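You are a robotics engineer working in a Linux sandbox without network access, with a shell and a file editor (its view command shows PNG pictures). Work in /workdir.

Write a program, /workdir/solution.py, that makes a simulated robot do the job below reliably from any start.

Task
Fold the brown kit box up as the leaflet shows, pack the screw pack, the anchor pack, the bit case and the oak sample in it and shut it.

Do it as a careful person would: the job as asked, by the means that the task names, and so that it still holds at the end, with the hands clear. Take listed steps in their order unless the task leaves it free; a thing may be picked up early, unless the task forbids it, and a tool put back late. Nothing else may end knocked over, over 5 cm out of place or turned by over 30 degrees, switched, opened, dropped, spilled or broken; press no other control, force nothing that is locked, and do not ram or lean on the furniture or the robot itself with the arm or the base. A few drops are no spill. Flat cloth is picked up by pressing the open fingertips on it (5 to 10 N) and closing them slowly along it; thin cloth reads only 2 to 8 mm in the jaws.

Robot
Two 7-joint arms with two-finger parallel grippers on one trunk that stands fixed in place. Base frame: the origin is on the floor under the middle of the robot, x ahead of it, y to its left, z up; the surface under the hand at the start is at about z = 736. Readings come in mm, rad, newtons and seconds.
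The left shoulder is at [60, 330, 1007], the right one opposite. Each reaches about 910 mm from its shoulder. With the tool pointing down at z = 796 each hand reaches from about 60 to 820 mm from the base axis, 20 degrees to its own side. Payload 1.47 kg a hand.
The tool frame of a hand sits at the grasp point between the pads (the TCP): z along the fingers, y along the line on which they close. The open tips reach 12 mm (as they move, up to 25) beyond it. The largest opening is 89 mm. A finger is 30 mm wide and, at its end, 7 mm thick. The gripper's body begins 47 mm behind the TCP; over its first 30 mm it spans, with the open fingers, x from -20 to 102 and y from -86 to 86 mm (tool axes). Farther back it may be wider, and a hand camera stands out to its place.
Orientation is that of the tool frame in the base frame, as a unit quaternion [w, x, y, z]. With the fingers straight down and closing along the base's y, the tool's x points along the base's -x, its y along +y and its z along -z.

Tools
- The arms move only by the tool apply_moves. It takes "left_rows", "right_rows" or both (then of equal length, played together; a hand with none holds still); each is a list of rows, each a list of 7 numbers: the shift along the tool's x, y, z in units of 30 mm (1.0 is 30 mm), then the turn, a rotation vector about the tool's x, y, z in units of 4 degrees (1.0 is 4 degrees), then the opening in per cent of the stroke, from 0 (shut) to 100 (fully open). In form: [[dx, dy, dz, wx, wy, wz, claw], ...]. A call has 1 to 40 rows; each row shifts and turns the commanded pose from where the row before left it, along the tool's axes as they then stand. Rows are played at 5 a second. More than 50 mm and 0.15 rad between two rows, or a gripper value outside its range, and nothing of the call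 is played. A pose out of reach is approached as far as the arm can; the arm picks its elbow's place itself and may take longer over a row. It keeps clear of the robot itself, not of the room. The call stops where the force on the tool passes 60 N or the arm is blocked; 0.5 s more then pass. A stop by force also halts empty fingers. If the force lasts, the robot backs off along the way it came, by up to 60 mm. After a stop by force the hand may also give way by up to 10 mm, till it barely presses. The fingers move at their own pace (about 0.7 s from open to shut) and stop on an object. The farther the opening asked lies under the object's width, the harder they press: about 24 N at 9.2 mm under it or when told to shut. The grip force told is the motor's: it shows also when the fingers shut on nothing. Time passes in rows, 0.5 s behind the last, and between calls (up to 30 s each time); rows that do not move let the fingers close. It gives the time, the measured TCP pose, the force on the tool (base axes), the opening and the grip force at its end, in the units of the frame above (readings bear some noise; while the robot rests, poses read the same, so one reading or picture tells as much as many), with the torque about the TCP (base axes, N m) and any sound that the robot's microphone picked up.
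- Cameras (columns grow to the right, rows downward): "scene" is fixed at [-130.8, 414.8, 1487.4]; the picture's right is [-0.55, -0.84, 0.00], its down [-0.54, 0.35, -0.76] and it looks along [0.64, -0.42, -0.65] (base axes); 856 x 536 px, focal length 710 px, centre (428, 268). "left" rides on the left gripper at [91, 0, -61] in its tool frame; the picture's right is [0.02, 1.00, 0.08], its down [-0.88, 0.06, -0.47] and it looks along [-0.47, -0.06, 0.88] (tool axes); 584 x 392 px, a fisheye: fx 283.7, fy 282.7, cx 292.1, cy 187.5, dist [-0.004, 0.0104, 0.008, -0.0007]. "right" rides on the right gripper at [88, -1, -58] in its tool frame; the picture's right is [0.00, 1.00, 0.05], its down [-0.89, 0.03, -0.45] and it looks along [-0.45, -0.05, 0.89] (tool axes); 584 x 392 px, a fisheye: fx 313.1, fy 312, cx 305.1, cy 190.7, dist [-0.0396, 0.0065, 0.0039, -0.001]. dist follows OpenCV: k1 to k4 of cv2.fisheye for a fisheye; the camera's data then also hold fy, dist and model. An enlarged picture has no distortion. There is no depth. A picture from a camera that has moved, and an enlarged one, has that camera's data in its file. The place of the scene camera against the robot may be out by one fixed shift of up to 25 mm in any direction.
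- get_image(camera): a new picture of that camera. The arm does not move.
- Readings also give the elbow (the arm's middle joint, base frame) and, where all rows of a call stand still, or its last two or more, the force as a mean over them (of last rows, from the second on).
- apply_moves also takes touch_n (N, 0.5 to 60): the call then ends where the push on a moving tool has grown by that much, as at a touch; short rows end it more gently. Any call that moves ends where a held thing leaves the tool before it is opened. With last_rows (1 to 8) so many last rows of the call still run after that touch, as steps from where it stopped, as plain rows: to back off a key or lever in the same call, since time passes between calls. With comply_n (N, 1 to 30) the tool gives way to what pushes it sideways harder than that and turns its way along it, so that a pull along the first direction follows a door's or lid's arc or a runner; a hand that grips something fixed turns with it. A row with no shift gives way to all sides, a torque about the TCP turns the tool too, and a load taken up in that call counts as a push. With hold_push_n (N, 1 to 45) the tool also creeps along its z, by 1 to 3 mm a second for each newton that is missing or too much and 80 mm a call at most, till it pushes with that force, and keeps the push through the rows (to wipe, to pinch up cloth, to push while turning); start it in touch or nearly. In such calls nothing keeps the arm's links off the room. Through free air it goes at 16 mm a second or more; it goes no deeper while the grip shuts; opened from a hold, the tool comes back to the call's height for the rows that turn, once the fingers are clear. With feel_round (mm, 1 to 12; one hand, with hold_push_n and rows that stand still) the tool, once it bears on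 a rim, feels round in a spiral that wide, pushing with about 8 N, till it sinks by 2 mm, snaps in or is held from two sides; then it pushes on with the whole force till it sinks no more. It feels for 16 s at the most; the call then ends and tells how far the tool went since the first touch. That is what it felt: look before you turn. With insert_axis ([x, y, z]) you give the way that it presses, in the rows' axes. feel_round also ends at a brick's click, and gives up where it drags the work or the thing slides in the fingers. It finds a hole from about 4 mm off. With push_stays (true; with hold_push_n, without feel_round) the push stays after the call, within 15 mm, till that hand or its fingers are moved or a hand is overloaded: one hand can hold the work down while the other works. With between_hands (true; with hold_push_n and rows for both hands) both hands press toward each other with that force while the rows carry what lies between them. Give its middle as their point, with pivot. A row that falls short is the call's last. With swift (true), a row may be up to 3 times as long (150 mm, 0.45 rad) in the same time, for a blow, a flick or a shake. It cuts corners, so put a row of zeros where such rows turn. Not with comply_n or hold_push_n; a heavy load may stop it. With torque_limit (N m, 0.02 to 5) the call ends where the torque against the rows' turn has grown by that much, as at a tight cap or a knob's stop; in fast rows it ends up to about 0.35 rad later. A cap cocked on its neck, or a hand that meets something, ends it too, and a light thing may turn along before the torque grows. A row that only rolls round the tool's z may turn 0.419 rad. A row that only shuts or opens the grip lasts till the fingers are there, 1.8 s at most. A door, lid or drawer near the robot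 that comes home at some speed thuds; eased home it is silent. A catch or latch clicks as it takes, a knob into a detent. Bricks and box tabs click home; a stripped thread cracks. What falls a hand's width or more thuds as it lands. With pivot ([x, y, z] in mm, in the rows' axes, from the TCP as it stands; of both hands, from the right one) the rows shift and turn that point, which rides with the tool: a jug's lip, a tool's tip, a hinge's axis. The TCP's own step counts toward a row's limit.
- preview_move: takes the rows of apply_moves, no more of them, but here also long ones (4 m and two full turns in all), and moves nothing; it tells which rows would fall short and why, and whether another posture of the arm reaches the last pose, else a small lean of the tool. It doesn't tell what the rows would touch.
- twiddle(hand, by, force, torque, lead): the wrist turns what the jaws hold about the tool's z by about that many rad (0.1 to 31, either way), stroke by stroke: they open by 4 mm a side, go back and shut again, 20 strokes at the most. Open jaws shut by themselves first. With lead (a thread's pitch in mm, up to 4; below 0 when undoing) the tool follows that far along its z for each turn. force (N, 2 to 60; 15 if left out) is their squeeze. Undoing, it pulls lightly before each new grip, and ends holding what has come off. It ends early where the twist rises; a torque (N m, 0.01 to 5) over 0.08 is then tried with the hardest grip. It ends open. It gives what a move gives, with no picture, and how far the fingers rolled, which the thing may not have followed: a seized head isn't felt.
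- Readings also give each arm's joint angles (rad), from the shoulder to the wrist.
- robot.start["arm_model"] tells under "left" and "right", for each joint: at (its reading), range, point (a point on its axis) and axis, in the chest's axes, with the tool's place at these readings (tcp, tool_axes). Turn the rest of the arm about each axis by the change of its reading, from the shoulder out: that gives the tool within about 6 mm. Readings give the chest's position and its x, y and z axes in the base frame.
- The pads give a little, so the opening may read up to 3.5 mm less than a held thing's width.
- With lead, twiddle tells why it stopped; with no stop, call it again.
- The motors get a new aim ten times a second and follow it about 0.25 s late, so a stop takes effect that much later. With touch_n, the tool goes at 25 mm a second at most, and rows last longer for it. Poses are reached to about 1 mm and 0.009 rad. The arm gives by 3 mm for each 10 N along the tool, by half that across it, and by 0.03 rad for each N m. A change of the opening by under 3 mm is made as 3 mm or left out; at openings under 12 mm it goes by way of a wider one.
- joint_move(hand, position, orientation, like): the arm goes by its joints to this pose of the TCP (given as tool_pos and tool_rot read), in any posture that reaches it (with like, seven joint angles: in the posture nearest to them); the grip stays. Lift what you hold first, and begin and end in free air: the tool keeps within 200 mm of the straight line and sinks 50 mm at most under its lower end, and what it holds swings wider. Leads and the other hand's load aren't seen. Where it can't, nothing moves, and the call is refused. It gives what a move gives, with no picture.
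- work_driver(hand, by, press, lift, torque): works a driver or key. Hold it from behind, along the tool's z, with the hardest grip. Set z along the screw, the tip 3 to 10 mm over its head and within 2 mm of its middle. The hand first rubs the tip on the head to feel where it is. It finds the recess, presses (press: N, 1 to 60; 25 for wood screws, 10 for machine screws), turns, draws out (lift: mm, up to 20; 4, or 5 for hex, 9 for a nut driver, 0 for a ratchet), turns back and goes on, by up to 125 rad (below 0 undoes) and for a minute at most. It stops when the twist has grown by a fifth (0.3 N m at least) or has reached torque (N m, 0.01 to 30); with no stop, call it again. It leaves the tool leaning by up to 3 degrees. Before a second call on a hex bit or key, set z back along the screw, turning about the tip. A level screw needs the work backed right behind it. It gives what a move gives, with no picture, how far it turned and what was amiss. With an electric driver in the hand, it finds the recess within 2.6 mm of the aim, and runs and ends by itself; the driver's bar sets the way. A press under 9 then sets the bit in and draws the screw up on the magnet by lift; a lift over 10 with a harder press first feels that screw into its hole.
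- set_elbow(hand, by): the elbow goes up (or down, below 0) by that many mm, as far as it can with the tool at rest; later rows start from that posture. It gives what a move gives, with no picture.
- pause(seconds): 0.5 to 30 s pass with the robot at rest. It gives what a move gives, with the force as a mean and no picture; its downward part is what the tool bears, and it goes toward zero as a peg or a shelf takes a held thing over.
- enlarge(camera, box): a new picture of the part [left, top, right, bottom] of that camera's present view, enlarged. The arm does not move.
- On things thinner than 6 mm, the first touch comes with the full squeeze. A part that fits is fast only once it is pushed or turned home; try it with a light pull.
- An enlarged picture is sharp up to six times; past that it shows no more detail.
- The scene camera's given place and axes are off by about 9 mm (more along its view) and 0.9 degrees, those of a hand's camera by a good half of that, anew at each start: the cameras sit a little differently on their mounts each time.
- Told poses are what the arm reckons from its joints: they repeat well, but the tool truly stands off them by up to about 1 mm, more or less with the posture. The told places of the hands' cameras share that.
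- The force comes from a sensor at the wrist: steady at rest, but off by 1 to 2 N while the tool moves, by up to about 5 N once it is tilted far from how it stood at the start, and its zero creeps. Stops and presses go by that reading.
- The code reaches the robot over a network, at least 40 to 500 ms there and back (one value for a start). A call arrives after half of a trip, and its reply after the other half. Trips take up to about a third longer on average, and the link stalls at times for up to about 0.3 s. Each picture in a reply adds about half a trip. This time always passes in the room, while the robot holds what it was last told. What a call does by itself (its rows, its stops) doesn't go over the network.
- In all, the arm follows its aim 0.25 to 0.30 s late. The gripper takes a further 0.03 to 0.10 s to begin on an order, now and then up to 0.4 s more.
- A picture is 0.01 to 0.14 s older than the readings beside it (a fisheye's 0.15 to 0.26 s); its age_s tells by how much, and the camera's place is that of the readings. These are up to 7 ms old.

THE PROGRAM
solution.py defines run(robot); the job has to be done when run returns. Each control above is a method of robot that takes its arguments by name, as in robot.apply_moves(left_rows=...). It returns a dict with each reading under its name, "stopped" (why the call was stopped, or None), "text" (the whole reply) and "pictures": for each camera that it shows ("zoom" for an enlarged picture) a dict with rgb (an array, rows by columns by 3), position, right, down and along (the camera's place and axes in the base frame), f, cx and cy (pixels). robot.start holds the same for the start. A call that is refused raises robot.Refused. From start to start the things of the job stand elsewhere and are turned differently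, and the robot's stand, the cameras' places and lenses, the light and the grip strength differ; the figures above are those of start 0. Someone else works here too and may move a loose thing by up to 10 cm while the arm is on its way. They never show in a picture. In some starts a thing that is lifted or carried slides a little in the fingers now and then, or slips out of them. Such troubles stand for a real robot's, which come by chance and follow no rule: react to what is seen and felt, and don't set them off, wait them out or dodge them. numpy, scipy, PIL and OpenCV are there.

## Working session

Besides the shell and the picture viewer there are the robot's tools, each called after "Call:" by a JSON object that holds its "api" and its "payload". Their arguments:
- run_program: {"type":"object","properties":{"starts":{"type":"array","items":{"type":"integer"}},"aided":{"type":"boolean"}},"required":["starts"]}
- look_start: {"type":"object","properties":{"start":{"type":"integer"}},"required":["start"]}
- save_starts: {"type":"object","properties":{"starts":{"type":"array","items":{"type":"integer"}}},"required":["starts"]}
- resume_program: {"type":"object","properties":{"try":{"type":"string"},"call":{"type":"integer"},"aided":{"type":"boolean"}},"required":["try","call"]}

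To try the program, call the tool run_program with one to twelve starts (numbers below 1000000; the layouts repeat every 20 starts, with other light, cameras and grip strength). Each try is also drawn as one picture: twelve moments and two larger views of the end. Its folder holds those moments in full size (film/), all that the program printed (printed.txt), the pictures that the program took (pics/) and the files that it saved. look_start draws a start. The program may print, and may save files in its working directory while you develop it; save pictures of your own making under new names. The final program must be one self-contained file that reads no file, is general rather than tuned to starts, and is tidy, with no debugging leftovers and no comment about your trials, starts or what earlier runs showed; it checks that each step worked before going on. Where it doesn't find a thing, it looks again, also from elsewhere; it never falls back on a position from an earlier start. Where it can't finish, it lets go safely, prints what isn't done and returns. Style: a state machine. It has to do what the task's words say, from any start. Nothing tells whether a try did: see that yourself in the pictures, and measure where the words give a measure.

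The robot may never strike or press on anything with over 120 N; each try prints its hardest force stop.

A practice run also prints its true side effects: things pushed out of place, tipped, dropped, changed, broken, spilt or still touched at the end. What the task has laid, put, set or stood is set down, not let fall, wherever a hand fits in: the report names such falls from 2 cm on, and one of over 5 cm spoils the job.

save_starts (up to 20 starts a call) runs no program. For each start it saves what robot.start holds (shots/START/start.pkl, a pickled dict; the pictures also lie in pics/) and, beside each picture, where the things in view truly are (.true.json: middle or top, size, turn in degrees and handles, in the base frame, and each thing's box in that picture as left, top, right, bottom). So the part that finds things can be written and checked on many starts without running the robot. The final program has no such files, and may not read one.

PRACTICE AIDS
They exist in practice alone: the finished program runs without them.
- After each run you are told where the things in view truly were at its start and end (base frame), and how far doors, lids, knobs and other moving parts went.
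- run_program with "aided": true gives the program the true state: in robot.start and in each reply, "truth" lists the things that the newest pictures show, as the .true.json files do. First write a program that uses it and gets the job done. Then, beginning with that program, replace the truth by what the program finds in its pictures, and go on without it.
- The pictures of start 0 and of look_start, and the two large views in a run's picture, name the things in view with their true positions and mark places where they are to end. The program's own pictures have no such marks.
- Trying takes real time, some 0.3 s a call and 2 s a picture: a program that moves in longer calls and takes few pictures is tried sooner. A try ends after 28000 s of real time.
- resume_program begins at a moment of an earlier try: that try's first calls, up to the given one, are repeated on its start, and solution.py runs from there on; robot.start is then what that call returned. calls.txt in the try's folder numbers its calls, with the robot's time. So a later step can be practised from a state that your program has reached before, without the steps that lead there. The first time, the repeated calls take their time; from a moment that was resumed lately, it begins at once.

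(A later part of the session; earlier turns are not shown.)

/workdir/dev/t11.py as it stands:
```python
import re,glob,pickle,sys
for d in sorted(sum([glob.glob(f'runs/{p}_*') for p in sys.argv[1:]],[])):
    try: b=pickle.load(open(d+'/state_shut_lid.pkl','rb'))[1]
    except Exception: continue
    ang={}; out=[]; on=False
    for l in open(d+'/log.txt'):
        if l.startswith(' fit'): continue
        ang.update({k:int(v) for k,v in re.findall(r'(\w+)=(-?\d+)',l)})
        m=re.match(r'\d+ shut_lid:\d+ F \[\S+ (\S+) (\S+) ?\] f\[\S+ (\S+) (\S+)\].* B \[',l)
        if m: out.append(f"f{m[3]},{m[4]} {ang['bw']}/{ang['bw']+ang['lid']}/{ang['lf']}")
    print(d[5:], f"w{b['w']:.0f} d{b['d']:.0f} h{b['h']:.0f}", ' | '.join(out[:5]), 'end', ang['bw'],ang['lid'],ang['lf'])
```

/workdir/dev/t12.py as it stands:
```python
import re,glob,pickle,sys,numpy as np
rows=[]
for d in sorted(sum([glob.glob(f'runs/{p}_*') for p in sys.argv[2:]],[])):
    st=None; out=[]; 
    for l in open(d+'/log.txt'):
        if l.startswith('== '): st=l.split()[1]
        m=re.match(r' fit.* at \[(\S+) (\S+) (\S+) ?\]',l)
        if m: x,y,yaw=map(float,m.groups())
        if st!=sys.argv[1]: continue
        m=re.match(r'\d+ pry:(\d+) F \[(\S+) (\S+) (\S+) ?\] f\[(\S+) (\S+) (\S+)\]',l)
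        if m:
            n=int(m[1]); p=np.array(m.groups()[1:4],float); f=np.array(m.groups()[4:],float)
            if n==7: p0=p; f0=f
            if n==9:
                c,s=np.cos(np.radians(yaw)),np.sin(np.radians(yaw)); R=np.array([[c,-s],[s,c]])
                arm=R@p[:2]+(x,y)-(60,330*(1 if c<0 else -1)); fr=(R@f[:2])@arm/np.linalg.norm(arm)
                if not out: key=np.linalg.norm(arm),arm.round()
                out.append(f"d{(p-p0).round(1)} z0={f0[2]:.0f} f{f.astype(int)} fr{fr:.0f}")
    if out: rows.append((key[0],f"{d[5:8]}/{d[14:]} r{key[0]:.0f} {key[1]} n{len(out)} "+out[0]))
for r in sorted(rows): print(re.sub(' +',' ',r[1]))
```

Call:
{"api": "run_program", "payload": {"starts": [241,245,248,250,251,252,253,254,257,258], "aided": true}}

```text
start 241: the program ran to its end; ended at 772 s after 408 calls; force stops 0; side effects: none; picture: runs/069_start241/film.png
truly, at the start (base frame, mm): brown kit box middle [535.0, 29.0, 737.0], turned -168.0 degrees; screw pack middle [786.0, 353.0, 745.0], turned 152.0 degrees; brown kit box inside top [535.0, 28.0, 738.0], turned -168.0 degrees; anchor pack middle [709.0, -367.0, 744.0], turned 114.0 degrees; bit case middle [467.0, 385.0, 744.0], turned 109.0 degrees; oak sample middle [549.0, -371.0, 744.0], turned -49.0 degrees; brown kit box inner wall middle [501.0, 189.0, 737.0], turned to -0.0 degrees (shut 90.0, open 0.0); brown kit box wall top middle [507.0, 161.0, 737.0], turned to -0.0 degrees (shut 90.0, open 0.0); brown kit box front wall middle [513.0, 132.0, 737.0], turned to -0.0 degrees (shut 90.0, open 0.0); brown kit box right front ear middle [383.0, 106.0, 737.0], turned to -0.0 degrees (shut 90.0, open 0.0); brown kit box right lid wing middle [457.0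, -199.0, 737.0], turned to 0.0 degrees (shut 90.0, open 0.0); brown kit box left front ear middle [643.0, 160.0, 737.0], turned to -0.0 degrees (shut 90.0, open 0.0); brown kit box right back ear middle [425.0, -100.0, 737.0], turned to 0.0 degrees (shut 90.0, open 0.0); brown kit box lid middle [576.0, -171.0, 737.0], turned to 0.0 degrees (shut 90.0, open 0.0); brown kit box right side middle [404.0, 2.0, 737.0], turned to 0.0 degrees (shut 90.0, open 0.0); brown kit box back wall middle [556.0, -74.0, 737.0], turned to -0.0 degrees (shut 90.0, open 0.0)
truly, at the end (base frame, mm): brown kit box wall top middle [503.0, 185.0, 789.0], turned to 87.7 degrees (shut 90.0, open 0.0); brown kit box front wall middle [503.0, 189.0, 763.0], turned to 89.5 degrees (shut 90.0, open 0.0); brown kit box back wall middle [507.0, 30.0, 763.0], turned to 88.3 degrees (shut 90.0, open 0.0); brown kit box inner wall middle [503.0, 181.0, 764.0], turned to 91.5 degrees (shut 90.0, open 0.0); brown kit box lid flap middle [503.0, 177.0, 765.0], turned to 87.3 degrees (shut 90.0, open 0.0); brown kit box lid middle [505.0, 103.0, 788.0], turned to 92.6 degrees (shut 90.0, open 0.0); brown kit box right lid wing middle [404.0, 104.0, 768.0], turned to 94.5 degrees (shut 90.0, open 0.0); brown kit box right side middle [397.0, 107.0, 763.0], turned to 89.4 degrees (shut 90.0, open 0.0); brown kit box left side middle [612.0, 112.0, 763.0], turned to 89.4 degrees (shut 90.0, open 0.0); leaflet middle [856.0, -70.0, 868.0], turned -92.0 degrees
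truly, parts that move: brown kit box inner wall turns from 90 (shut) to 0 (open) degrees: -0 at the start, -0.8 to 109.9 on the way, 91.5 at the end; brown kit box wall top turns from 90 (shut) to 0 (open) degrees: -0 at the start, -1.1 to 98 on the way, 87.7 at the end; brown kit box front wall turns from 90 (shut) to 0 (open) degrees: -0 at the start, -0 to 90.5 on the way, 89.5 at the end; brown kit box right front ear turns from 90 (shut) to 0 (open) degrees: -0 at the start, -1.7 to 152.2 on the way, 89.6 at the end; brown kit box right lid wing turns from 90 (shut) to 0 (open) degrees: 0 at the start, -0.3 to 172 on the way, 94.5 at the end; brown kit box left front ear turns from 90 (shut) to 0 (open) degrees: -0 at the start, -1.3 to 151.9 on the way, 89.6 at the end; brown kit box right back ear turns from 90 (shut) to 0 (open) degrees: 0 at the start, -1.7 to 157.6 on the way, 89.5 at the end; brown kit box lid turns from 90 (shut) to 0 (open) degrees: 0 at the start, -0.6 to 92.6 on the way, 92.6 at the end

start 245: the program ran to its end; ended at 734 s after 373 calls; force stops 0; side effects: none; picture: runs/069_start245/film.png
truly, at the start (base frame, mm): brown kit box middle [469.0, -77.0, 743.0], turned 25.0 degrees; screw pack middle [498.0, -368.0, 751.0], turned -87.0 degrees; brown kit box inside top [468.0, -76.0, 744.0], turned 25.0 degrees; anchor pack middle [392.0, 409.0, 750.0], turned -83.0 degrees; bit case middle [636.0, -404.0, 749.0], turned -64.0 degrees; oak sample middle [581.0, 394.0, 750.0], turned -132.0 degrees; brown kit box right lid wing middle [493.0, 163.0, 743.0], turned to 0.0 degrees (shut 90.0, open 0.0); brown kit box lid middle [383.0, 109.0, 743.0], turned to -0.0 degrees (shut 90.0, open 0.0);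 brown kit box back wall middle [425.0, 18.0, 743.0], turned to -0.0 degrees (shut 90.0, open 0.0); brown kit box right back ear middle [546.0, 74.0, 743.0], turned to 0.0 degrees (shut 90.0, open 0.0); brown kit box left front ear middle [394.0, -232.0, 743.0], turned to -0.0 degrees (shut 90.0, open 0.0); brown kit box front wall middle [513.0, -173.0, 743.0], turned to -0.0 degrees (shut 90.0, open 0.0); brown kit box left side middle [348.0, -133.0, 743.0], turned to 0.0 degrees (shut 90.0, open 0.0); brown kit box lid flap middle [342.0, 196.0, 743.0], turned to 0.0 degrees (shut 90.0, open 0.0); brown kit box wall top middle [525.0, -198.0, 743.0], turned to -0.0 degrees (shut 90.0, open 0.0); brown kit box inner wall middle [536.0, -222.0, 743.0], turned to -0.0 degrees (shut 90.0, open 0.0)
truly, at the end (base frame, mm): brown kit box wall top middle [453.0, -180.0, 791.0], turned to 89.6 degrees (shut 90.0, open 0.0); brown kit box front wall middle [453.0, -184.0, 767.0], turned to 89.4 degrees (shut 90.0, open 0.0); brown kit box back wall middle [457.0, -20.0, 767.0], turned to 87.4 degrees (shut 90.0, open 0.0); brown kit box inner wall middle [454.0, -176.0, 767.0], turned to 89.5 degrees (shut 90.0, open 0.0); brown kit box lid flap middle [454.0, -172.0, 769.0], turned to 86.4 degrees (shut 90.0, open 0.0); brown kit box lid middle [455.0, -95.0, 790.0], turned to 93.2 degrees (shut 90.0, open 0.0); brown kit box right lid wing middle [560.0, -100.0, 771.0], turned to 91.0 degrees (shut 90.0, open 0.0); brown kit box left lid wing middle [351.0, -96.0, 771.0], turned to 91.7 degrees (shut 90.0, open 0.0); brown kit box left side middle [346.0, -100.0, 767.0], turned to 89.4 degrees (shut 90.0, open 0.0); brown kit box right side middle [565.0, -105.0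, 767.0], turned to 89.3 degrees (shut 90.0, open 0.0)
truly, parts that move: brown kit box right lid wing turns from 90 (shut) to 0 (open) degrees: 0 at the start, 0 to 167.7 on the way, 91 at the end; brown kit box lid turns from 90 (shut) to 0 (open) degrees: -0 at the start, -0.6 to 93.2 on the way, 93.2 at the end; brown kit box back wall turns from 90 (shut) to 0 (open) degrees: -0 at the start, -0 to 90.6 on the way, 87.4 at the end; brown kit box right back ear turns from 90 (shut) to 0 (open) degrees: 0 at the start, -0.2 to 158.7 on the way, 89.4 at the end; brown kit box left front ear turns from 90 (shut) to 0 (open) degrees: -0 at the start, -0 to 151.3 on the way, 89.6 at the end; brown kit box front wall turns from 90 (shut) to 0 (open) degrees: -0 at the start, -0 to 90.6 on the way, 89.4 at the end; brown kit box left side turns from 90 (shut) to 0 (open) degrees: 0 at the start, 0 to 133.1 on the way, 89.4 at the end; brown kit box lid flap turns from 90 (shut) to 0 (open) degrees: 0 at the start, -1.1 to 104 on the way, 86.4 at the end

start 248: the program ran to its end; ended at 663 s after 382 calls; force stops 0; side effects: none; picture: runs/069_start248/film.png
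truly, at the start (base frame, mm): brown kit box middle [464.0, 28.0, 741.0], turned 180.0 degrees; screw pack middle [437.0, 307.0, 749.0], turned 26.0 degrees; brown kit box inside top [464.0, 26.0, 743.0], turned 180.0 degrees; anchor pack middle [544.0, -363.0, 750.0], turned -73.0 degrees; bit case middle [624.0, -342.0, 749.0], turned 81.0 degrees; oak sample middle [663.0, 338.0, 749.0], turned -96.0 degrees; brown kit box lid middle [463.0, -170.0, 741.0], turned to 0.0 degrees (shut 90.0, open 0.0); brown kit box lid flap middle [463.0, -261.0, 741.0], turned to 0.0 degrees (shut 90.0, open 0.0); brown kit box right lid wing middle [342.0, -173.0, 741.0], turned to 0.0 degrees (shut 90.0, open 0.0); brown kit box back wall middle [463.0, -74.0, 741.0], turned to -0.0 degrees (shut 90.0, open 0.0); brown kit box right back ear middle [332.0, -73.0, 741.0], turned to 0.0 degrees (shut 90.0, open 0.0); brown kit box left lid wing middle [585.0, -173.0, 741.0], turned to 0.0 degrees (shut 90.0, open 0.0); brown kit box inner wall middle [464.0, 184.0, 741.0], turned to -0.0 degrees (shut 90.0, open 0.0); brown kit box wall top middle [464.0, 157.0, 741.0], turned to -0.0 degrees (shut 90.0, open 0.0); brown kit box front wall middle [464.0, 129.0, 741.0], turned to -0.0 degrees (shut 90.0, open 0.0); brown kit box left back ear middle [595.0, -73.0, 741.0], turned to 0.0 degrees (shut 90.0, open 0.0)
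truly, at the end (base frame, mm): brown kit box wall top middle [461.0, 138.0, 790.0], turned to 90.3 degrees (shut 90.0, open 0.0); brown kit box front wall middle [461.0, 141.0, 766.0], turned to 89.4 degrees (shut 90.0, open 0.0); brown kit box back wall middle [464.0, -13.0, 766.0], turned to 87.5 degrees (shut 90.0, open 0.0); brown kit box inner wall middle [461.0, 134.0, 766.0], turned to 88.9 degrees (shut 90.0, open 0.0); brown kit box lid flap middle [461.0, 130.0, 767.0], turned to 85.8 degrees (shut 90.0, open 0.0); brown kit box lid middle [463.0, 57.0, 789.0], turned to 93.9 degrees (shut 90.0, open 0.0); brown kit box right lid wing middle [360.0, 58.0, 770.0], turned to 92.2 degrees (shut 90.0, open 0.0); brown kit box left side middle [570.0, 66.0, 766.0], turned to 89.4 degrees (shut 90.0, open 0.0); brown kit box right side middle [355.0, 62.0, 766.0], turned to 89.5 degrees (shut 90.0, open 0.0); leaflet middle [829.0, -150.0, 873.0], turned -97.0 degrees
truly, parts that move: brown kit box lid turns from 90 (shut) to 0 (open) degrees: 0 at the start, -0.5 to 93.9 on the way, 93.9 at the end; brown kit box lid flap turns from 90 (shut) to 0 (open) degrees: 0 at the start, -0.6 to 106.5 on the way, 85.8 at the end; brown kit box right lid wing turns from 90 (shut) to 0 (open) degrees: 0 at the start, 0 to 169.8 on the way, 92.2 at the end; brown kit box back wall turns from 90 (shut) to 0 (open) degrees: -0 at the start, -0 to 90.5 on the way, 87.5 at the end; brown kit box right back ear turns from 90 (shut) to 0 (open) degrees: 0 at the start, -0.1 to 158.2 on the way, 89.4 at the end; brown kit box left lid wing turns from 90 (shut) to 0 (open) degrees: 0 at the start, 0 to 169.2 on the way, 91.9 at the end; brown kit box inner wall turns from 90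 (shut) to 0 (open) degrees: -0 at the start, -1.2 to 100.1 on the way, 88.9 at the end; brown kit box wall top turns from 90 (shut) to 0 (open) degrees: -0 at the start, -1.6 to 98.4 on the way, 90.3 at the end

start 250: the program ran to its end; ended at 655 s after 387 calls; force stops 0; side effects: none; picture: runs/069_start250/film.png
truly, at the start (base frame, mm): brown kit box middle [510.0, 31.0, 741.0], turned 175.0 degrees; screw pack middle [511.0, -420.0, 749.0], turned -160.0 degrees; brown kit box inside top [510.0, 29.0, 743.0], turned 175.0 degrees; anchor pack middle [487.0, -346.0, 748.0], turned 99.0 degrees; bit case middle [463.0, 323.0, 748.0], turned -118.0 degrees; oak sample middle [744.0, 393.0, 749.0], turned 161.0 degrees; brown kit box lid flap middle [486.0, -237.0, 741.0], turned to 0.0 degrees (shut 90.0, open 0.0); brown kit box right lid wing middle [370.0, -144.0, 741.0], turned to 0.0 degrees (shut 90.0, open 0.0); brown kit box lid middle [494.0, -153.0, 741.0], turned to 0.0 degrees (shut 90.0, open 0.0); brown kit box right front ear middle [386.0, 142.0, 741.0], turned to -0.0 degrees (shut 90.0, open 0.0); brown kit box wall top middle [521.0, 151.0, 741.0], turned to -0.0 degrees (shut 90.0, open 0.0); brown kit box front wall middle [518.0, 125.0, 741.0], turned to -0.0 degrees (shut 90.0, open 0.0); brown kit box inner wall middle [523.0, 177.0, 741.0], turned to -0.0 degrees (shut 90.0, open 0.0); brown kit box right back ear middle [369.0, -51.0, 741.0], turned to 0.0 degrees (shut 90.0, open 0.0); brown kit box back wall middle [502.0, -63.0, 741.0], turned to -0.0 degrees (shut 90.0, open 0.0); brown kit box right side middle [377.0, 43.0, 741.0], turned to 0.0 degrees (shut 90.0, open 0.0)
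truly, at the end (base frame, mm): brown kit box inside top [485.0, 57.0, 743.0], turned -179.0 degrees; brown kit box wall top middle [484.0, 128.0, 786.0], turned to 89.0 degrees (shut 90.0, open 0.0); brown kit box front wall middle [484.0, 131.0, 764.0], turned to 89.3 degrees (shut 90.0, open 0.0); brown kit box back wall middle [487.0, -14.0, 764.0], turned to 87.2 degrees (shut 90.0, open 0.0); brown kit box inner wall middle [484.0, 124.0, 764.0], turned to 90.1 degrees (shut 90.0, open 0.0); brown kit box lid flap middle [484.0, 119.0, 766.0], turned to 86.1 degrees (shut 90.0, open 0.0); brown kit box lid middle [485.0, 52.0, 785.0], turned to 93.5 degrees (shut 90.0, open 0.0); brown kit box right lid wing middle [379.0, 52.0, 768.0], turned to 90.8 degrees (shut 90.0, open 0.0); brown kit box left side middle [597.0, 61.0, 764.0], turned to 89.3 degrees (shut 90.0, open 0.0); brown kit box right side middle [374.0, 57.0, 764.0], turned to 89.3 degrees (shut 90.0, open 0.0)
truly, parts that move: brown kit box lid flap turns from 90 (shut) to 0 (open) degrees: 0 at the start, -0.7 to 102.3 on the way, 86.1 at the end; brown kit box right lid wing turns from 90 (shut) to 0 (open) degrees: 0 at the start, -1.2 to 168.2 on the way, 90.8 at the end; brown kit box lid turns from 90 (shut) to 0 (open) degrees: 0 at the start, -0.2 to 93.5 on the way, 93.5 at the end; brown kit box right front ear turns from 90 (shut) to 0 (open) degrees: -0 at the start, -0 to 151.3 on the way, 89.6 at the end; brown kit box wall top turns from 90 (shut) to 0 (open) degrees: -0 at the start, -1.1 to 98.5 on the way, 89 at the end; brown kit box front wall turns from 90 (shut) to 0 (open) degrees: -0 at the start, -0 to 90.6 on the way, 89.3 at the end; brown kit box inner wall turns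 from 90 (shut) to 0 (open) degrees: -0 at the start, -0.7 to 111.2 on the way, 90.1 at the end; brown kit box right back ear turns from 90 (shut) to 0 (open) degrees: 0 at the start, -0.1 to 158.7 on the way, 89.3 at the end

start 251: the program ran to its end; ended at 734 s after 369 calls; force stops 0; side effects: none; picture: runs/069_start251/film.png
truly, at the start (base frame, mm): brown kit box middle [419.0, 63.0, 747.0], turned 161.0 degrees; screw pack middle [346.0, -322.0, 755.0], turned -138.0 degrees; brown kit box inside top [418.0, 61.0, 749.0], turned 161.0 degrees; anchor pack middle [547.0, 476.0, 755.0], turned -121.0 degrees; bit case middle [476.0, -296.0, 755.0], turned -20.0 degrees; oak sample middle [425.0, 338.0, 755.0], turned -11.0 degrees; brown kit box wall top middle [459.0, 180.0, 747.0], turned to -0.0 degrees (shut 90.0, open 0.0); brown kit box inner wall middle [467.0, 204.0, 747.0], turned to 0.0 degrees (shut 90.0, open 0.0); brown kit box front wall middle [451.0, 155.0, 747.0], turned to -0.0 degrees (shut 90.0, open 0.0); brown kit box right front ear middle [336.0, 198.0, 747.0], turned to -0.0 degrees (shut 90.0, open 0.0); brown kit box right side middle [303.0, 103.0, 747.0], turned to 0.0 degrees (shut 90.0, open 0.0); brown kit box left front ear middle [567.0, 119.0, 747.0], turned to -0.0 degrees (shut 90.0, open 0.0); brown kit box left lid wing middle [463.0, -156.0, 747.0], turned to 0.0 degrees (shut 90.0, open 0.0); brown kit box lid middle [358.0, -117.0, 747.0], turned to 0.0 degrees (shut 90.0, open 0.0); brown kit box lid flap middle [329.0, -200.0, 747.0], turned to 0.0 degrees (shut 90.0, open 0.0); brown kit box left back ear middle [503.0, -68.0, 747.0], turned to 0.0 degrees (shut 90.0, open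 0.0)
truly, at the end (base frame, mm): brown kit box inside top [423.0, 68.0, 749.0], turned -178.0 degrees; brown kit box wall top middle [421.0, 142.0, 792.0], turned to 88.7 degrees (shut 90.0, open 0.0); brown kit box front wall middle [421.0, 145.0, 770.0], turned to 89.3 degrees (shut 90.0, open 0.0); brown kit box back wall middle [425.0, -7.0, 770.0], turned to 87.2 degrees (shut 90.0, open 0.0); brown kit box inner wall middle [421.0, 138.0, 770.0], turned to 90.4 degrees (shut 90.0, open 0.0); brown kit box lid flap middle [421.0, 133.0, 771.0], turned to 85.5 degrees (shut 90.0, open 0.0); brown kit box lid middle [423.0, 62.0, 790.0], turned to 94.1 degrees (shut 90.0, open 0.0); brown kit box right lid wing middle [328.0, 62.0, 773.0], turned to 91.8 degrees (shut 90.0, open 0.0); brown kit box right side middle [323.0, 67.0, 770.0], turned to 89.6 degrees (shut 90.0, open 0.0); brown kit box left side middle [523.0, 72.0, 770.0], turned to 89.4 degrees (shut 90.0, open 0.0); leaflet middle [741.0, 27.0, 878.0], turned -85.0 degrees
truly, parts that move: brown kit box wall top turns from 90 (shut) to 0 (open) degrees: -0 at the start, -1.4 to 98.3 on the way, 88.7 at the end; brown kit box inner wall turns from 90 (shut) to 0 (open) degrees: 0 at the start, -1 to 109.5 on the way, 90.4 at the end; brown kit box front wall turns from 90 (shut) to 0 (open) degrees: -0 at the start, -0 to 90.6 on the way, 89.3 at the end; brown kit box right front ear turns from 90 (shut) to 0 (open) degrees: -0 at the start, -0 to 151.8 on the way, 89.6 at the end; brown kit box right side turns from 90 (shut) to 0 (open) degrees: 0 at the start, 0 to 132.7 on the way, 89.6 at the end; brown kit box left front ear turns from 90 (shut) to 0 (open) degrees: -0 at the start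, -0.5 to 149.7 on the way, 89.6 at the end; brown kit box left lid wing turns from 90 (shut) to 0 (open) degrees: 0 at the start, 0 to 162.7 on the way, 88.9 at the end; brown kit box lid turns from 90 (shut) to 0 (open) degrees: 0 at the start, -0.3 to 94.1 on the way, 94.1 at the end

start 252: the program ran to its end; ended at 722 s after 397 calls; force stops 0; side effects: none; picture: runs/069_start252/film.png
truly, at the start (base frame, mm): brown kit box middle [437.0, 38.0, 743.0], turned -154.0 degrees; screw pack middle [438.0, -348.0, 751.0], turned -27.0 degrees; brown kit box inside top [438.0, 37.0, 745.0], turned -154.0 degrees; anchor pack middle [322.0, 370.0, 751.0], turned -51.0 degrees; bit case middle [649.0, -270.0, 750.0], turned 107.0 degrees; oak sample middle [413.0, 350.0, 751.0], turned -86.0 degrees; brown kit box right lid wing middle [409.0, -185.0, 743.0], turned to 0.0 degrees (shut 90.0, open 0.0); brown kit box inner wall middle [371.0, 171.0, 743.0], turned to -0.0 degrees (shut 90.0, open 0.0); brown kit box wall top middle [383.0, 147.0, 743.0], turned to -0.0 degrees (shut 90.0, open 0.0); brown kit box right back ear middle [358.0, -106.0, 743.0], turned to 0.0 degrees (shut 90.0, open 0.0); brown kit box lid middle [519.0, -126.0, 743.0], turned to -0.0 degrees (shut 90.0, open 0.0); brown kit box front wall middle [395.0, 123.0, 743.0], turned to -0.0 degrees (shut 90.0, open 0.0); brown kit box left front ear middle [514.0, 187.0, 743.0], turned to -0.0 degrees (shut 90.0, open 0.0); brown kit box lid flap middle [557.0, -203.0, 743.0], turned to 0.0 degrees (shut 90.0, open 0.0); brown kit box back wall middle [480.0, -47.0, 743.0], turned to -0.0 degrees (shut 90.0, open 0.0); brown kit box right side middle [316.0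, -22.0, 743.0], turned to 0.0 degrees (shut 90.0, open 0.0)
truly, at the end (base frame, mm): brown kit box wall top middle [443.0, 119.0, 791.0], turned to 89.3 degrees (shut 90.0, open 0.0); brown kit box front wall middle [443.0, 122.0, 768.0], turned to 89.4 degrees (shut 90.0, open 0.0); brown kit box inner wall middle [443.0, 115.0, 768.0], turned to 89.8 degrees (shut 90.0, open 0.0); brown kit box back wall middle [446.0, -20.0, 768.0], turned to 87.4 degrees (shut 90.0, open 0.0); brown kit box lid flap middle [443.0, 111.0, 769.0], turned to 85.9 degrees (shut 90.0, open 0.0); brown kit box lid middle [445.0, 44.0, 790.0], turned to 93.8 degrees (shut 90.0, open 0.0); brown kit box right lid wing middle [337.0, 44.0, 772.0], turned to 87.9 degrees (shut 90.0, open 0.0); brown kit box right side middle [333.0, 49.0, 768.0], turned to 89.4 degrees (shut 90.0, open 0.0); brown kit box left side middle [556.0, 54.0, 768.0], turned to 89.4 degrees (shut 90.0, open 0.0); leaflet middle [769.0, 174.0, 875.0], turned -74.0 degrees
truly, parts that move: brown kit box right lid wing turns from 90 (shut) to 0 (open) degrees: 0 at the start, -1.2 to 170.3 on the way, 87.9 at the end; brown kit box inner wall turns from 90 (shut) to 0 (open) degrees: -0 at the start, -0.8 to 99.6 on the way, 89.8 at the end; brown kit box wall top turns from 90 (shut) to 0 (open) degrees: -0 at the start, -1.1 to 98.4 on the way, 89.3 at the end; brown kit box right back ear turns from 90 (shut) to 0 (open) degrees: 0 at the start, 0 to 158.8 on the way, 89.5 at the end; brown kit box lid turns from 90 (shut) to 0 (open) degrees: -0 at the start, -0.2 to 93.8 on the way, 93.8 at the end; brown kit box front wall turns from 90 (shut) to 0 (open) degrees: -0 at the start, -0 to 90.6 on the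 way, 89.4 at the end; brown kit box left front ear turns from 90 (shut) to 0 (open) degrees: -0 at the start, -1.4 to 150.4 on the way, 89.6 at the end; brown kit box lid flap turns from 90 (shut) to 0 (open) degrees: 0 at the start, -1.3 to 106.4 on the way, 85.9 at the end

start 253: the program ran to its end; ended at 755 s after 373 calls; force stops 0; side effects: none; picture: runs/069_start253/film.png
truly, at the start (base frame, mm): brown kit box middle [493.0, 67.0, 735.0], turned -174.0 degrees; screw pack middle [482.0, 463.0, 743.0], turned -119.0 degrees; brown kit box inside top [494.0, 65.0, 737.0], turned -174.0 degrees; anchor pack middle [396.0, -290.0, 743.0], turned -78.0 degrees; bit case middle [557.0, -358.0, 742.0], turned 82.0 degrees; oak sample middle [589.0, 476.0, 743.0], turned 94.0 degrees; brown kit box right lid wing middle [404.0, -164.0, 735.0], turned to 0.0 degrees (shut 90.0, open 0.0); brown kit box lid middle [516.0, -149.0, 735.0], turned to 0.0 degrees (shut 90.0, open 0.0); brown kit box inner wall middle [476.0, 235.0, 735.0], turned to -0.0 degrees (shut 90.0, open 0.0); brown kit box wall top middle [479.0, 206.0, 735.0], turned to -0.0 degrees (shut 90.0, open 0.0); brown kit box right back ear middle [382.0, -56.0, 735.0], turned to 0.0 degrees (shut 90.0, open 0.0); brown kit box back wall middle [505.0, -44.0, 735.0], turned to -0.0 degrees (shut 90.0, open 0.0); brown kit box front wall middle [482.0, 177.0, 735.0], turned to -0.0 degrees (shut 90.0, open 0.0); brown kit box lid flap middle [527.0, -249.0, 735.0], turned to 0.0 degrees (shut 90.0, open 0.0); brown kit box right front ear middle [359.0, 163.0, 735.0], turned to -0.0 degrees (shut 90.0, open 0.0); brown kit box left lid wing middle [629.0, -140.0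, 735.0], turned to 0.0 degrees (shut 90.0, open 0.0)
truly, at the end (base frame, mm): brown kit box wall top middle [485.0, 175.0, 788.0], turned to 86.7 degrees (shut 90.0, open 0.0); brown kit box back wall middle [489.0, 8.0, 762.0], turned to 87.8 degrees (shut 90.0, open 0.0); brown kit box front wall middle [485.0, 179.0, 762.0], turned to 89.5 degrees (shut 90.0, open 0.0); brown kit box inner wall middle [485.0, 171.0, 762.0], turned to 92.6 degrees (shut 90.0, open 0.0); brown kit box lid middle [487.0, 87.0, 785.0], turned to 94.2 degrees (shut 90.0, open 0.0); brown kit box right side middle [390.0, 91.0, 762.0], turned to 89.6 degrees (shut 90.0, open 0.0); brown kit box left side middle [585.0, 96.0, 762.0], turned to 89.6 degrees (shut 90.0, open 0.0)
truly, parts that move: brown kit box right lid wing turns from 90 (shut) to 0 (open) degrees: 0 at the start, 0 to 171 on the way, 94.1 at the end; brown kit box lid turns from 90 (shut) to 0 (open) degrees: 0 at the start, -0.9 to 94.2 on the way, 94.2 at the end; brown kit box inner wall turns from 90 (shut) to 0 (open) degrees: -0 at the start, -1.9 to 108.1 on the way, 92.6 at the end; brown kit box wall top turns from 90 (shut) to 0 (open) degrees: -0 at the start, -0.1 to 98.1 on the way, 86.7 at the end; brown kit box right back ear turns from 90 (shut) to 0 (open) degrees: 0 at the start, -1.2 to 157.7 on the way, 90 at the end; brown kit box back wall turns from 90 (shut) to 0 (open) degrees: -0 at the start, -0 to 90.5 on the way, 87.8 at the end; brown kit box front wall turns from 90 (shut) to 0 (open) degrees: -0 at the start, -0 to 94 on the way, 89.5 at the end; brown kit box lid flap turns from 90 (shut) to 0 (open) degrees: 0 at the start, -1.4 to 105.8 on the way, 85.6 at the end

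start 254: the program ran to its end; ended at 713 s after 375 calls; force stops 0; side effects: none; picture: runs/069_start254/film.png
truly, at the start (base frame, mm): brown kit box middle [507.0, 134.0, 740.0], turned -153.0 degrees; screw pack middle [526.0, -232.0, 748.0], turned -161.0 degrees; brown kit box inside top [508.0, 132.0, 742.0], turned -153.0 degrees; anchor pack middle [606.0, 598.0, 748.0], turned 33.0 degrees; bit case middle [612.0, -270.0, 748.0], turned 109.0 degrees; oak sample middle [389.0, 486.0, 748.0], turned -158.0 degrees; brown kit box right back ear middle [437.0, -17.0, 740.0], turned to 0.0 degrees (shut 90.0, open 0.0); brown kit box right lid wing middle [492.0, -102.0, 740.0], turned to 0.0 degrees (shut 90.0, open 0.0); brown kit box back wall middle [554.0, 42.0, 740.0], turned to -0.0 degrees (shut 90.0, open 0.0); brown kit box lid middle [598.0, -44.0, 740.0], turned to 0.0 degrees (shut 90.0, open 0.0); brown kit box right side middle [390.0, 73.0, 740.0], turned to 0.0 degrees (shut 90.0, open 0.0); brown kit box lid flap middle [641.0, -126.0, 740.0], turned to 0.0 degrees (shut 90.0, open 0.0); brown kit box right front ear middle [343.0, 166.0, 740.0], turned to -0.0 degrees (shut 90.0, open 0.0); brown kit box inner wall middle [434.0, 275.0, 740.0], turned to -0.0 degrees (shut 90.0, open 0.0); brown kit box wall top middle [447.0, 250.0, 740.0], turned to -0.0 degrees (shut 90.0, open 0.0); brown kit box left lid wing middle [708.0, 9.0, 740.0], turned to 0.0 degrees (shut 90.0, open 0.0)
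truly, at the end (base frame, mm): brown kit box middle [462.0, 113.0, 740.0], turned 180.0 degrees; brown kit box inside top [462.0, 111.0, 742.0], turned 180.0 degrees; brown kit box wall top middle [462.0, 187.0, 791.0], turned to 89.3 degrees (shut 90.0, open 0.0); brown kit box front wall middle [462.0, 190.0, 766.0], turned to 89.4 degrees (shut 90.0, open 0.0); brown kit box back wall middle [462.0, 34.0, 766.0], turned to 87.6 degrees (shut 90.0, open 0.0); brown kit box inner wall middle [462.0, 183.0, 766.0], turned to 89.8 degrees (shut 90.0, open 0.0); brown kit box lid flap middle [462.0, 178.0, 766.0], turned to 86.0 degrees (shut 90.0, open 0.0); brown kit box lid middle [462.0, 106.0, 789.0], turned to 93.8 degrees (shut 90.0, open 0.0); brown kit box left side middle [568.0, 113.0, 766.0], turned to 89.5 degrees (shut 90.0, open 0.0); brown kit box right side middle [355.0, 113.0, 766.0], turned to 89.5 degrees (shut 90.0, open 0.0); leaflet middle [839.0, 242.0, 872.0], turned -102.0 degrees
truly, parts that move: brown kit box right back ear turns from 90 (shut) to 0 (open) degrees: 0 at the start, -0.1 to 158.1 on the way, 89.4 at the end; brown kit box right lid wing turns from 90 (shut) to 0 (open) degrees: 0 at the start, -0.9 to 170.1 on the way, 93.1 at the end; brown kit box back wall turns from 90 (shut) to 0 (open) degrees: -0 at the start, -0 to 90.5 on the way, 87.6 at the end; brown kit box lid turns from 90 (shut) to 0 (open) degrees: 0 at the start, -0.5 to 93.8 on the way, 93.8 at the end; brown kit box right side turns from 90 (shut) to 0 (open) degrees: 0 at the start, 0 to 134.2 on the way, 89.5 at the end; brown kit box lid flap turns from 90 (shut) to 0 (open) degrees: 0 at the start, -1.4 to 106.9 on the way, 86 at the end; brown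 kit box right front ear turns from 90 (shut) to 0 (open) degrees: -0 at the start, -0.1 to 151 on the way, 87 at the end; brown kit box inner wall turns from 90 (shut) to 0 (open) degrees: -0 at the start, -0.8 to 103.9 on the way, 89.8 at the end

start 257: the program ran to its end; ended at 719 s after 408 calls; force stops 0; side effects: none; picture: runs/069_start257/film.png
truly, at the start (base frame, mm): brown kit box middle [430.0, 271.0, 734.0], turned -171.0 degrees; screw pack middle [633.0, -189.0, 741.0], turned 149.0 degrees; brown kit box inside top [430.0, 270.0, 735.0], turned -171.0 degrees; anchor pack middle [365.0, 520.0, 742.0], turned -167.0 degrees; bit case middle [411.0, -159.0, 740.0], turned 18.0 degrees; oak sample middle [646.0, 513.0, 741.0], turned -22.0 degrees; brown kit box lid flap middle [471.0, -1.0, 734.0], turned to 0.0 degrees (shut 90.0, open 0.0); brown kit box inner wall middle [408.0, 417.0, 734.0], turned to 0.0 degrees (shut 90.0, open 0.0); brown kit box lid middle [458.0, 85.0, 734.0], turned to 0.0 degrees (shut 90.0, open 0.0); brown kit box wall top middle [412.0, 393.0, 734.0], turned to -0.0 degrees (shut 90.0, open 0.0); brown kit box front wall middle [416.0, 367.0, 734.0], turned to -0.0 degrees (shut 90.0, open 0.0); brown kit box left front ear middle [545.0, 392.0, 734.0], turned to -0.0 degrees (shut 90.0, open 0.0); brown kit box left lid wing middle [579.0, 100.0, 734.0], turned to 0.0 degrees (shut 90.0, open 0.0); brown kit box right lid wing middle [339.0, 64.0, 734.0], turned to 0.0 degrees (shut 90.0, open 0.0); brown kit box back wall middle [445.0, 176.0, 734.0], turned to -0.0 degrees (shut 90.0, open 0.0); brown kit box left side middle [560.0, 291.0, 734.0], turned to 0.0 degrees (shut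 90.0, open 0.0)
truly, at the end (base frame, mm): brown kit box wall top middle [446.0, 266.0, 779.0], turned to 87.8 degrees (shut 90.0, open 0.0); brown kit box front wall middle [446.0, 269.0, 756.0], turned to 89.3 degrees (shut 90.0, open 0.0); brown kit box inner wall middle [446.0, 262.0, 757.0], turned to 91.3 degrees (shut 90.0, open 0.0); brown kit box back wall middle [442.0, 119.0, 756.0], turned to 87.2 degrees (shut 90.0, open 0.0); brown kit box lid flap middle [446.0, 258.0, 756.0], turned to 85.2 degrees (shut 90.0, open 0.0); brown kit box lid middle [444.0, 188.0, 776.0], turned to 94.3 degrees (shut 90.0, open 0.0); brown kit box right lid wing middle [340.0, 193.0, 760.0], turned to 92.0 degrees (shut 90.0, open 0.0); brown kit box right side middle [335.0, 198.0, 756.0], turned to 89.4 degrees (shut 90.0, open 0.0); brown kit box left side middle [553.0, 191.0, 756.0], turned to 89.4 degrees (shut 90.0, open 0.0); leaflet middle [775.0, 231.0, 865.0], turned -97.0 degrees
truly, parts that move: brown kit box lid flap turns from 90 (shut) to 0 (open) degrees: 0 at the start, -0.4 to 100.6 on the way, 85.2 at the end; brown kit box inner wall turns from 90 (shut) to 0 (open) degrees: 0 at the start, -1.7 to 109.4 on the way, 91.3 at the end; brown kit box lid turns from 90 (shut) to 0 (open) degrees: 0 at the start, -0.2 to 94.3 on the way, 94.3 at the end; brown kit box wall top turns from 90 (shut) to 0 (open) degrees: -0 at the start, -0.8 to 98.6 on the way, 87.8 at the end; brown kit box front wall turns from 90 (shut) to 0 (open) degrees: -0 at the start, -0 to 90.6 on the way, 89.3 at the end; brown kit box left front ear turns from 90 (shut) to 0 (open) degrees: -0 at the start, -0.7 to 151.1 on the way, 89.6 at the end; brown kit box left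 lid wing turns from 90 (shut) to 0 (open) degrees: 0 at the start, 0 to 165.7 on the way, 88.3 at the end; brown kit box right lid wing turns from 90 (shut) to 0 (open) degrees: 0 at the start, -0.7 to 165.2 on the way, 92 at the end

start 258: the program ran to its end; ended at 786 s after 404 calls; force stops 0; side effects: none; picture: runs/069_start258/film.png
truly, at the start (base frame, mm): brown kit box middle [536.0, 81.0, 750.0], turned 162.0 degrees; screw pack middle [611.0, 435.0, 758.0], turned 98.0 degrees; brown kit box inside top [535.0, 80.0, 752.0], turned 162.0 degrees; anchor pack middle [577.0, -334.0, 758.0], turned 127.0 degrees; bit case middle [733.0, -324.0, 758.0], turned 10.0 degrees; oak sample middle [753.0, 338.0, 758.0], turned -70.0 degrees; brown kit box right front ear middle [443.0, 219.0, 750.0], turned to -0.0 degrees (shut 90.0, open 0.0); brown kit box inner wall middle [582.0, 226.0, 750.0], turned to 0.0 degrees (shut 90.0, open 0.0); brown kit box wall top middle [574.0, 201.0, 750.0], turned to -0.0 degrees (shut 90.0, open 0.0); brown kit box front wall middle [566.0, 176.0, 750.0], turned to -0.0 degrees (shut 90.0, open 0.0); brown kit box right side middle [412.0, 121.0, 750.0], turned to 0.0 degrees (shut 90.0, open 0.0); brown kit box right lid wing middle [362.0, -69.0, 750.0], turned to 0.0 degrees (shut 90.0, open 0.0); brown kit box lid flap middle [450.0, -188.0, 750.0], turned to 0.0 degrees (shut 90.0, open 0.0); brown kit box lid middle [477.0, -102.0, 750.0], turned to -0.0 degrees (shut 90.0, open 0.0); brown kit box right back ear middle [382.0, 27.0, 750.0], turned to 0.0 degrees (shut 90.0, open 0.0); brown kit box left front ear middle [690.0, 140.0, 750.0], turned to -0.0 degrees (shut 90.0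, open 0.0)
truly, at the end (base frame, mm): brown kit box wall top middle [503.0, 180.0, 796.0], turned to 89.2 degrees (shut 90.0, open 0.0); brown kit box front wall middle [503.0, 183.0, 774.0], turned to 89.4 degrees (shut 90.0, open 0.0); brown kit box back wall middle [507.0, 30.0, 773.0], turned to 87.4 degrees (shut 90.0, open 0.0); brown kit box inner wall middle [503.0, 176.0, 774.0], turned to 89.9 degrees (shut 90.0, open 0.0); brown kit box lid flap middle [503.0, 171.0, 774.0], turned to 85.4 degrees (shut 90.0, open 0.0); brown kit box lid middle [505.0, 100.0, 794.0], turned to 94.3 degrees (shut 90.0, open 0.0); brown kit box left side middle [611.0, 110.0, 774.0], turned to 89.5 degrees (shut 90.0, open 0.0); brown kit box right side middle [398.0, 104.0, 774.0], turned to 89.9 degrees (shut 90.0, open 0.0)
truly, parts that move: brown kit box right front ear turns from 90 (shut) to 0 (open) degrees: -0 at the start, -0 to 152.5 on the way, 89.6 at the end; brown kit box inner wall turns from 90 (shut) to 0 (open) degrees: 0 at the start, -0.7 to 102.1 on the way, 89.9 at the end; brown kit box wall top turns from 90 (shut) to 0 (open) degrees: -0 at the start, -1 to 98.7 on the way, 89.2 at the end; brown kit box front wall turns from 90 (shut) to 0 (open) degrees: -0 at the start, -0 to 90.6 on the way, 89.4 at the end; brown kit box right side turns from 90 (shut) to 0 (open) degrees: 0 at the start, 0 to 133.6 on the way, 89.9 at the end; brown kit box right lid wing turns from 90 (shut) to 0 (open) degrees: 0 at the start, -0.6 to 166.2 on the way, 90.3 at the end; brown kit box lid flap turns from 90 (shut) to 0 (open) degrees: 0 at the start, -0.7 to 103 on the way, 85.4 at the end; brown kit box lid turns from 90 (shut) to 0 (open) degrees: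 -0 at the start, -0.4 to 94.3 on the way, 94.3 at the end
```

```bash
cd /workdir && dev/s . '^!!|Error|File |REM [^h]|thud' 200; python3 dev/t11.py 069; for s in fold_far_side fold_near_side crease_inner_wall; do python3 dev/t12.py $s 069 | grep -o ' n[0-9]*' | tr -d '\n'; echo; done
```

```text
# runs/069_start241
!! TROUBLE pack_oak the oak sample slipped from the fingers
# runs/069_start245
# runs/069_start248
# runs/069_start250
# runs/069_start251
# runs/069_start252
# runs/069_start253
# runs/069_start254
# runs/069_start257
# runs/069_start258
!! TROUBLE pack_anchor the anchor pack slipped from the fingers
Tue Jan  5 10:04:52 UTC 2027
069_start241 w214 d158 h53 f-3,2 85/154/106 | f-3,2 85/154/106 | f-3,2 85/159/106 | f-3,2 88/165/103 | f-3,-1 88/165/101 end 88 92 88
069_start245 w218 d163 h48  end 88 93 87
069_start248 w214 d153 h49 f-5,1 86/156/103 | f-5,1 86/160/106 | f-3,1 86/164/98 | f-4,1 86/164/100 | f-4,-2 88/166/100 end 88 94 86
069_start250 w222 d144 h45 f-6,3 87/154/101 | f-4,3 89/158/98 | f-5,3 89/161/98 | f-6,2 89/163/101 | f-7,2 89/165/101 end 86 94 87
069_start251 w200 d150 h45 f-4,1 84/155/98 | f-6,1 84/155/100 | f-4,1 87/161/100 | f-6,0 87/161/103 | f-7,1 87/165/103 end 86 94 86
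069_start252 w223 d142 h48 f-5,0 85/152/101 | f-5,1 88/159/106 | f-4,0 88/163/104 | f-4,-2 90/165/101 end 87 93 87
069_start253 w194 d169 h53 f-2,2 87/158/105 | f-3,2 87/158/105 | f-3,2 87/162/105 | f-2,2 87/165/99 | f-2,1 87/165/101 end 87 94 86
069_start254 w213 d154 h51 f-5,1 90/155/107 | f-4,1 90/160/107 | f-4,1 90/164/104 | f-4,-1 90/164/100 end 88 94 86
069_start257 w219 d149 h45 f-6,3 83/156/98 | f-7,2 86/163/101 | f-8,2 86/166/101 | f-9,-2 86/166/99 end 86 93 85
069_start258 w214 d153 h47 f-6,1 86/156/100 | f-3,1 86/160/100 | f-5,1 88/162/100 | f-7,0 88/164/103 | f-7,-2 88/166/103 end 87 93 85


Traceback (most recent call last):
  File "/workdir/dev/t12.py", line 18, in <module>
    out.append(f"d{(p-p0).round(1)} z0={f0[2]:.0f} f{f.astype(int)} fr{fr:.0f}")
                      ^^
NameError: name 'p0' is not defined. Did you mean: 'p'?
Traceback (most recent call last):
  File "/workdir/dev/t12.py", line 18, in <module>
    out.append(f"d{(p-p0).round(1)} z0={f0[2]:.0f} f{f.astype(int)} fr{fr:.0f}")
                      ^^
NameError: name 'p0' is not defined. Did you mean: 'p'?
Traceback (most recent call last):
  File "/workdir/dev/t12.py", line 18, in <module>
    out.append(f"d{(p-p0).round(1)} z0={f0[2]:.0f} f{f.astype(int)} fr{fr:.0f}")
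                      ^^
NameError: name 'p0' is not defined. Did you mean: 'p'?
```

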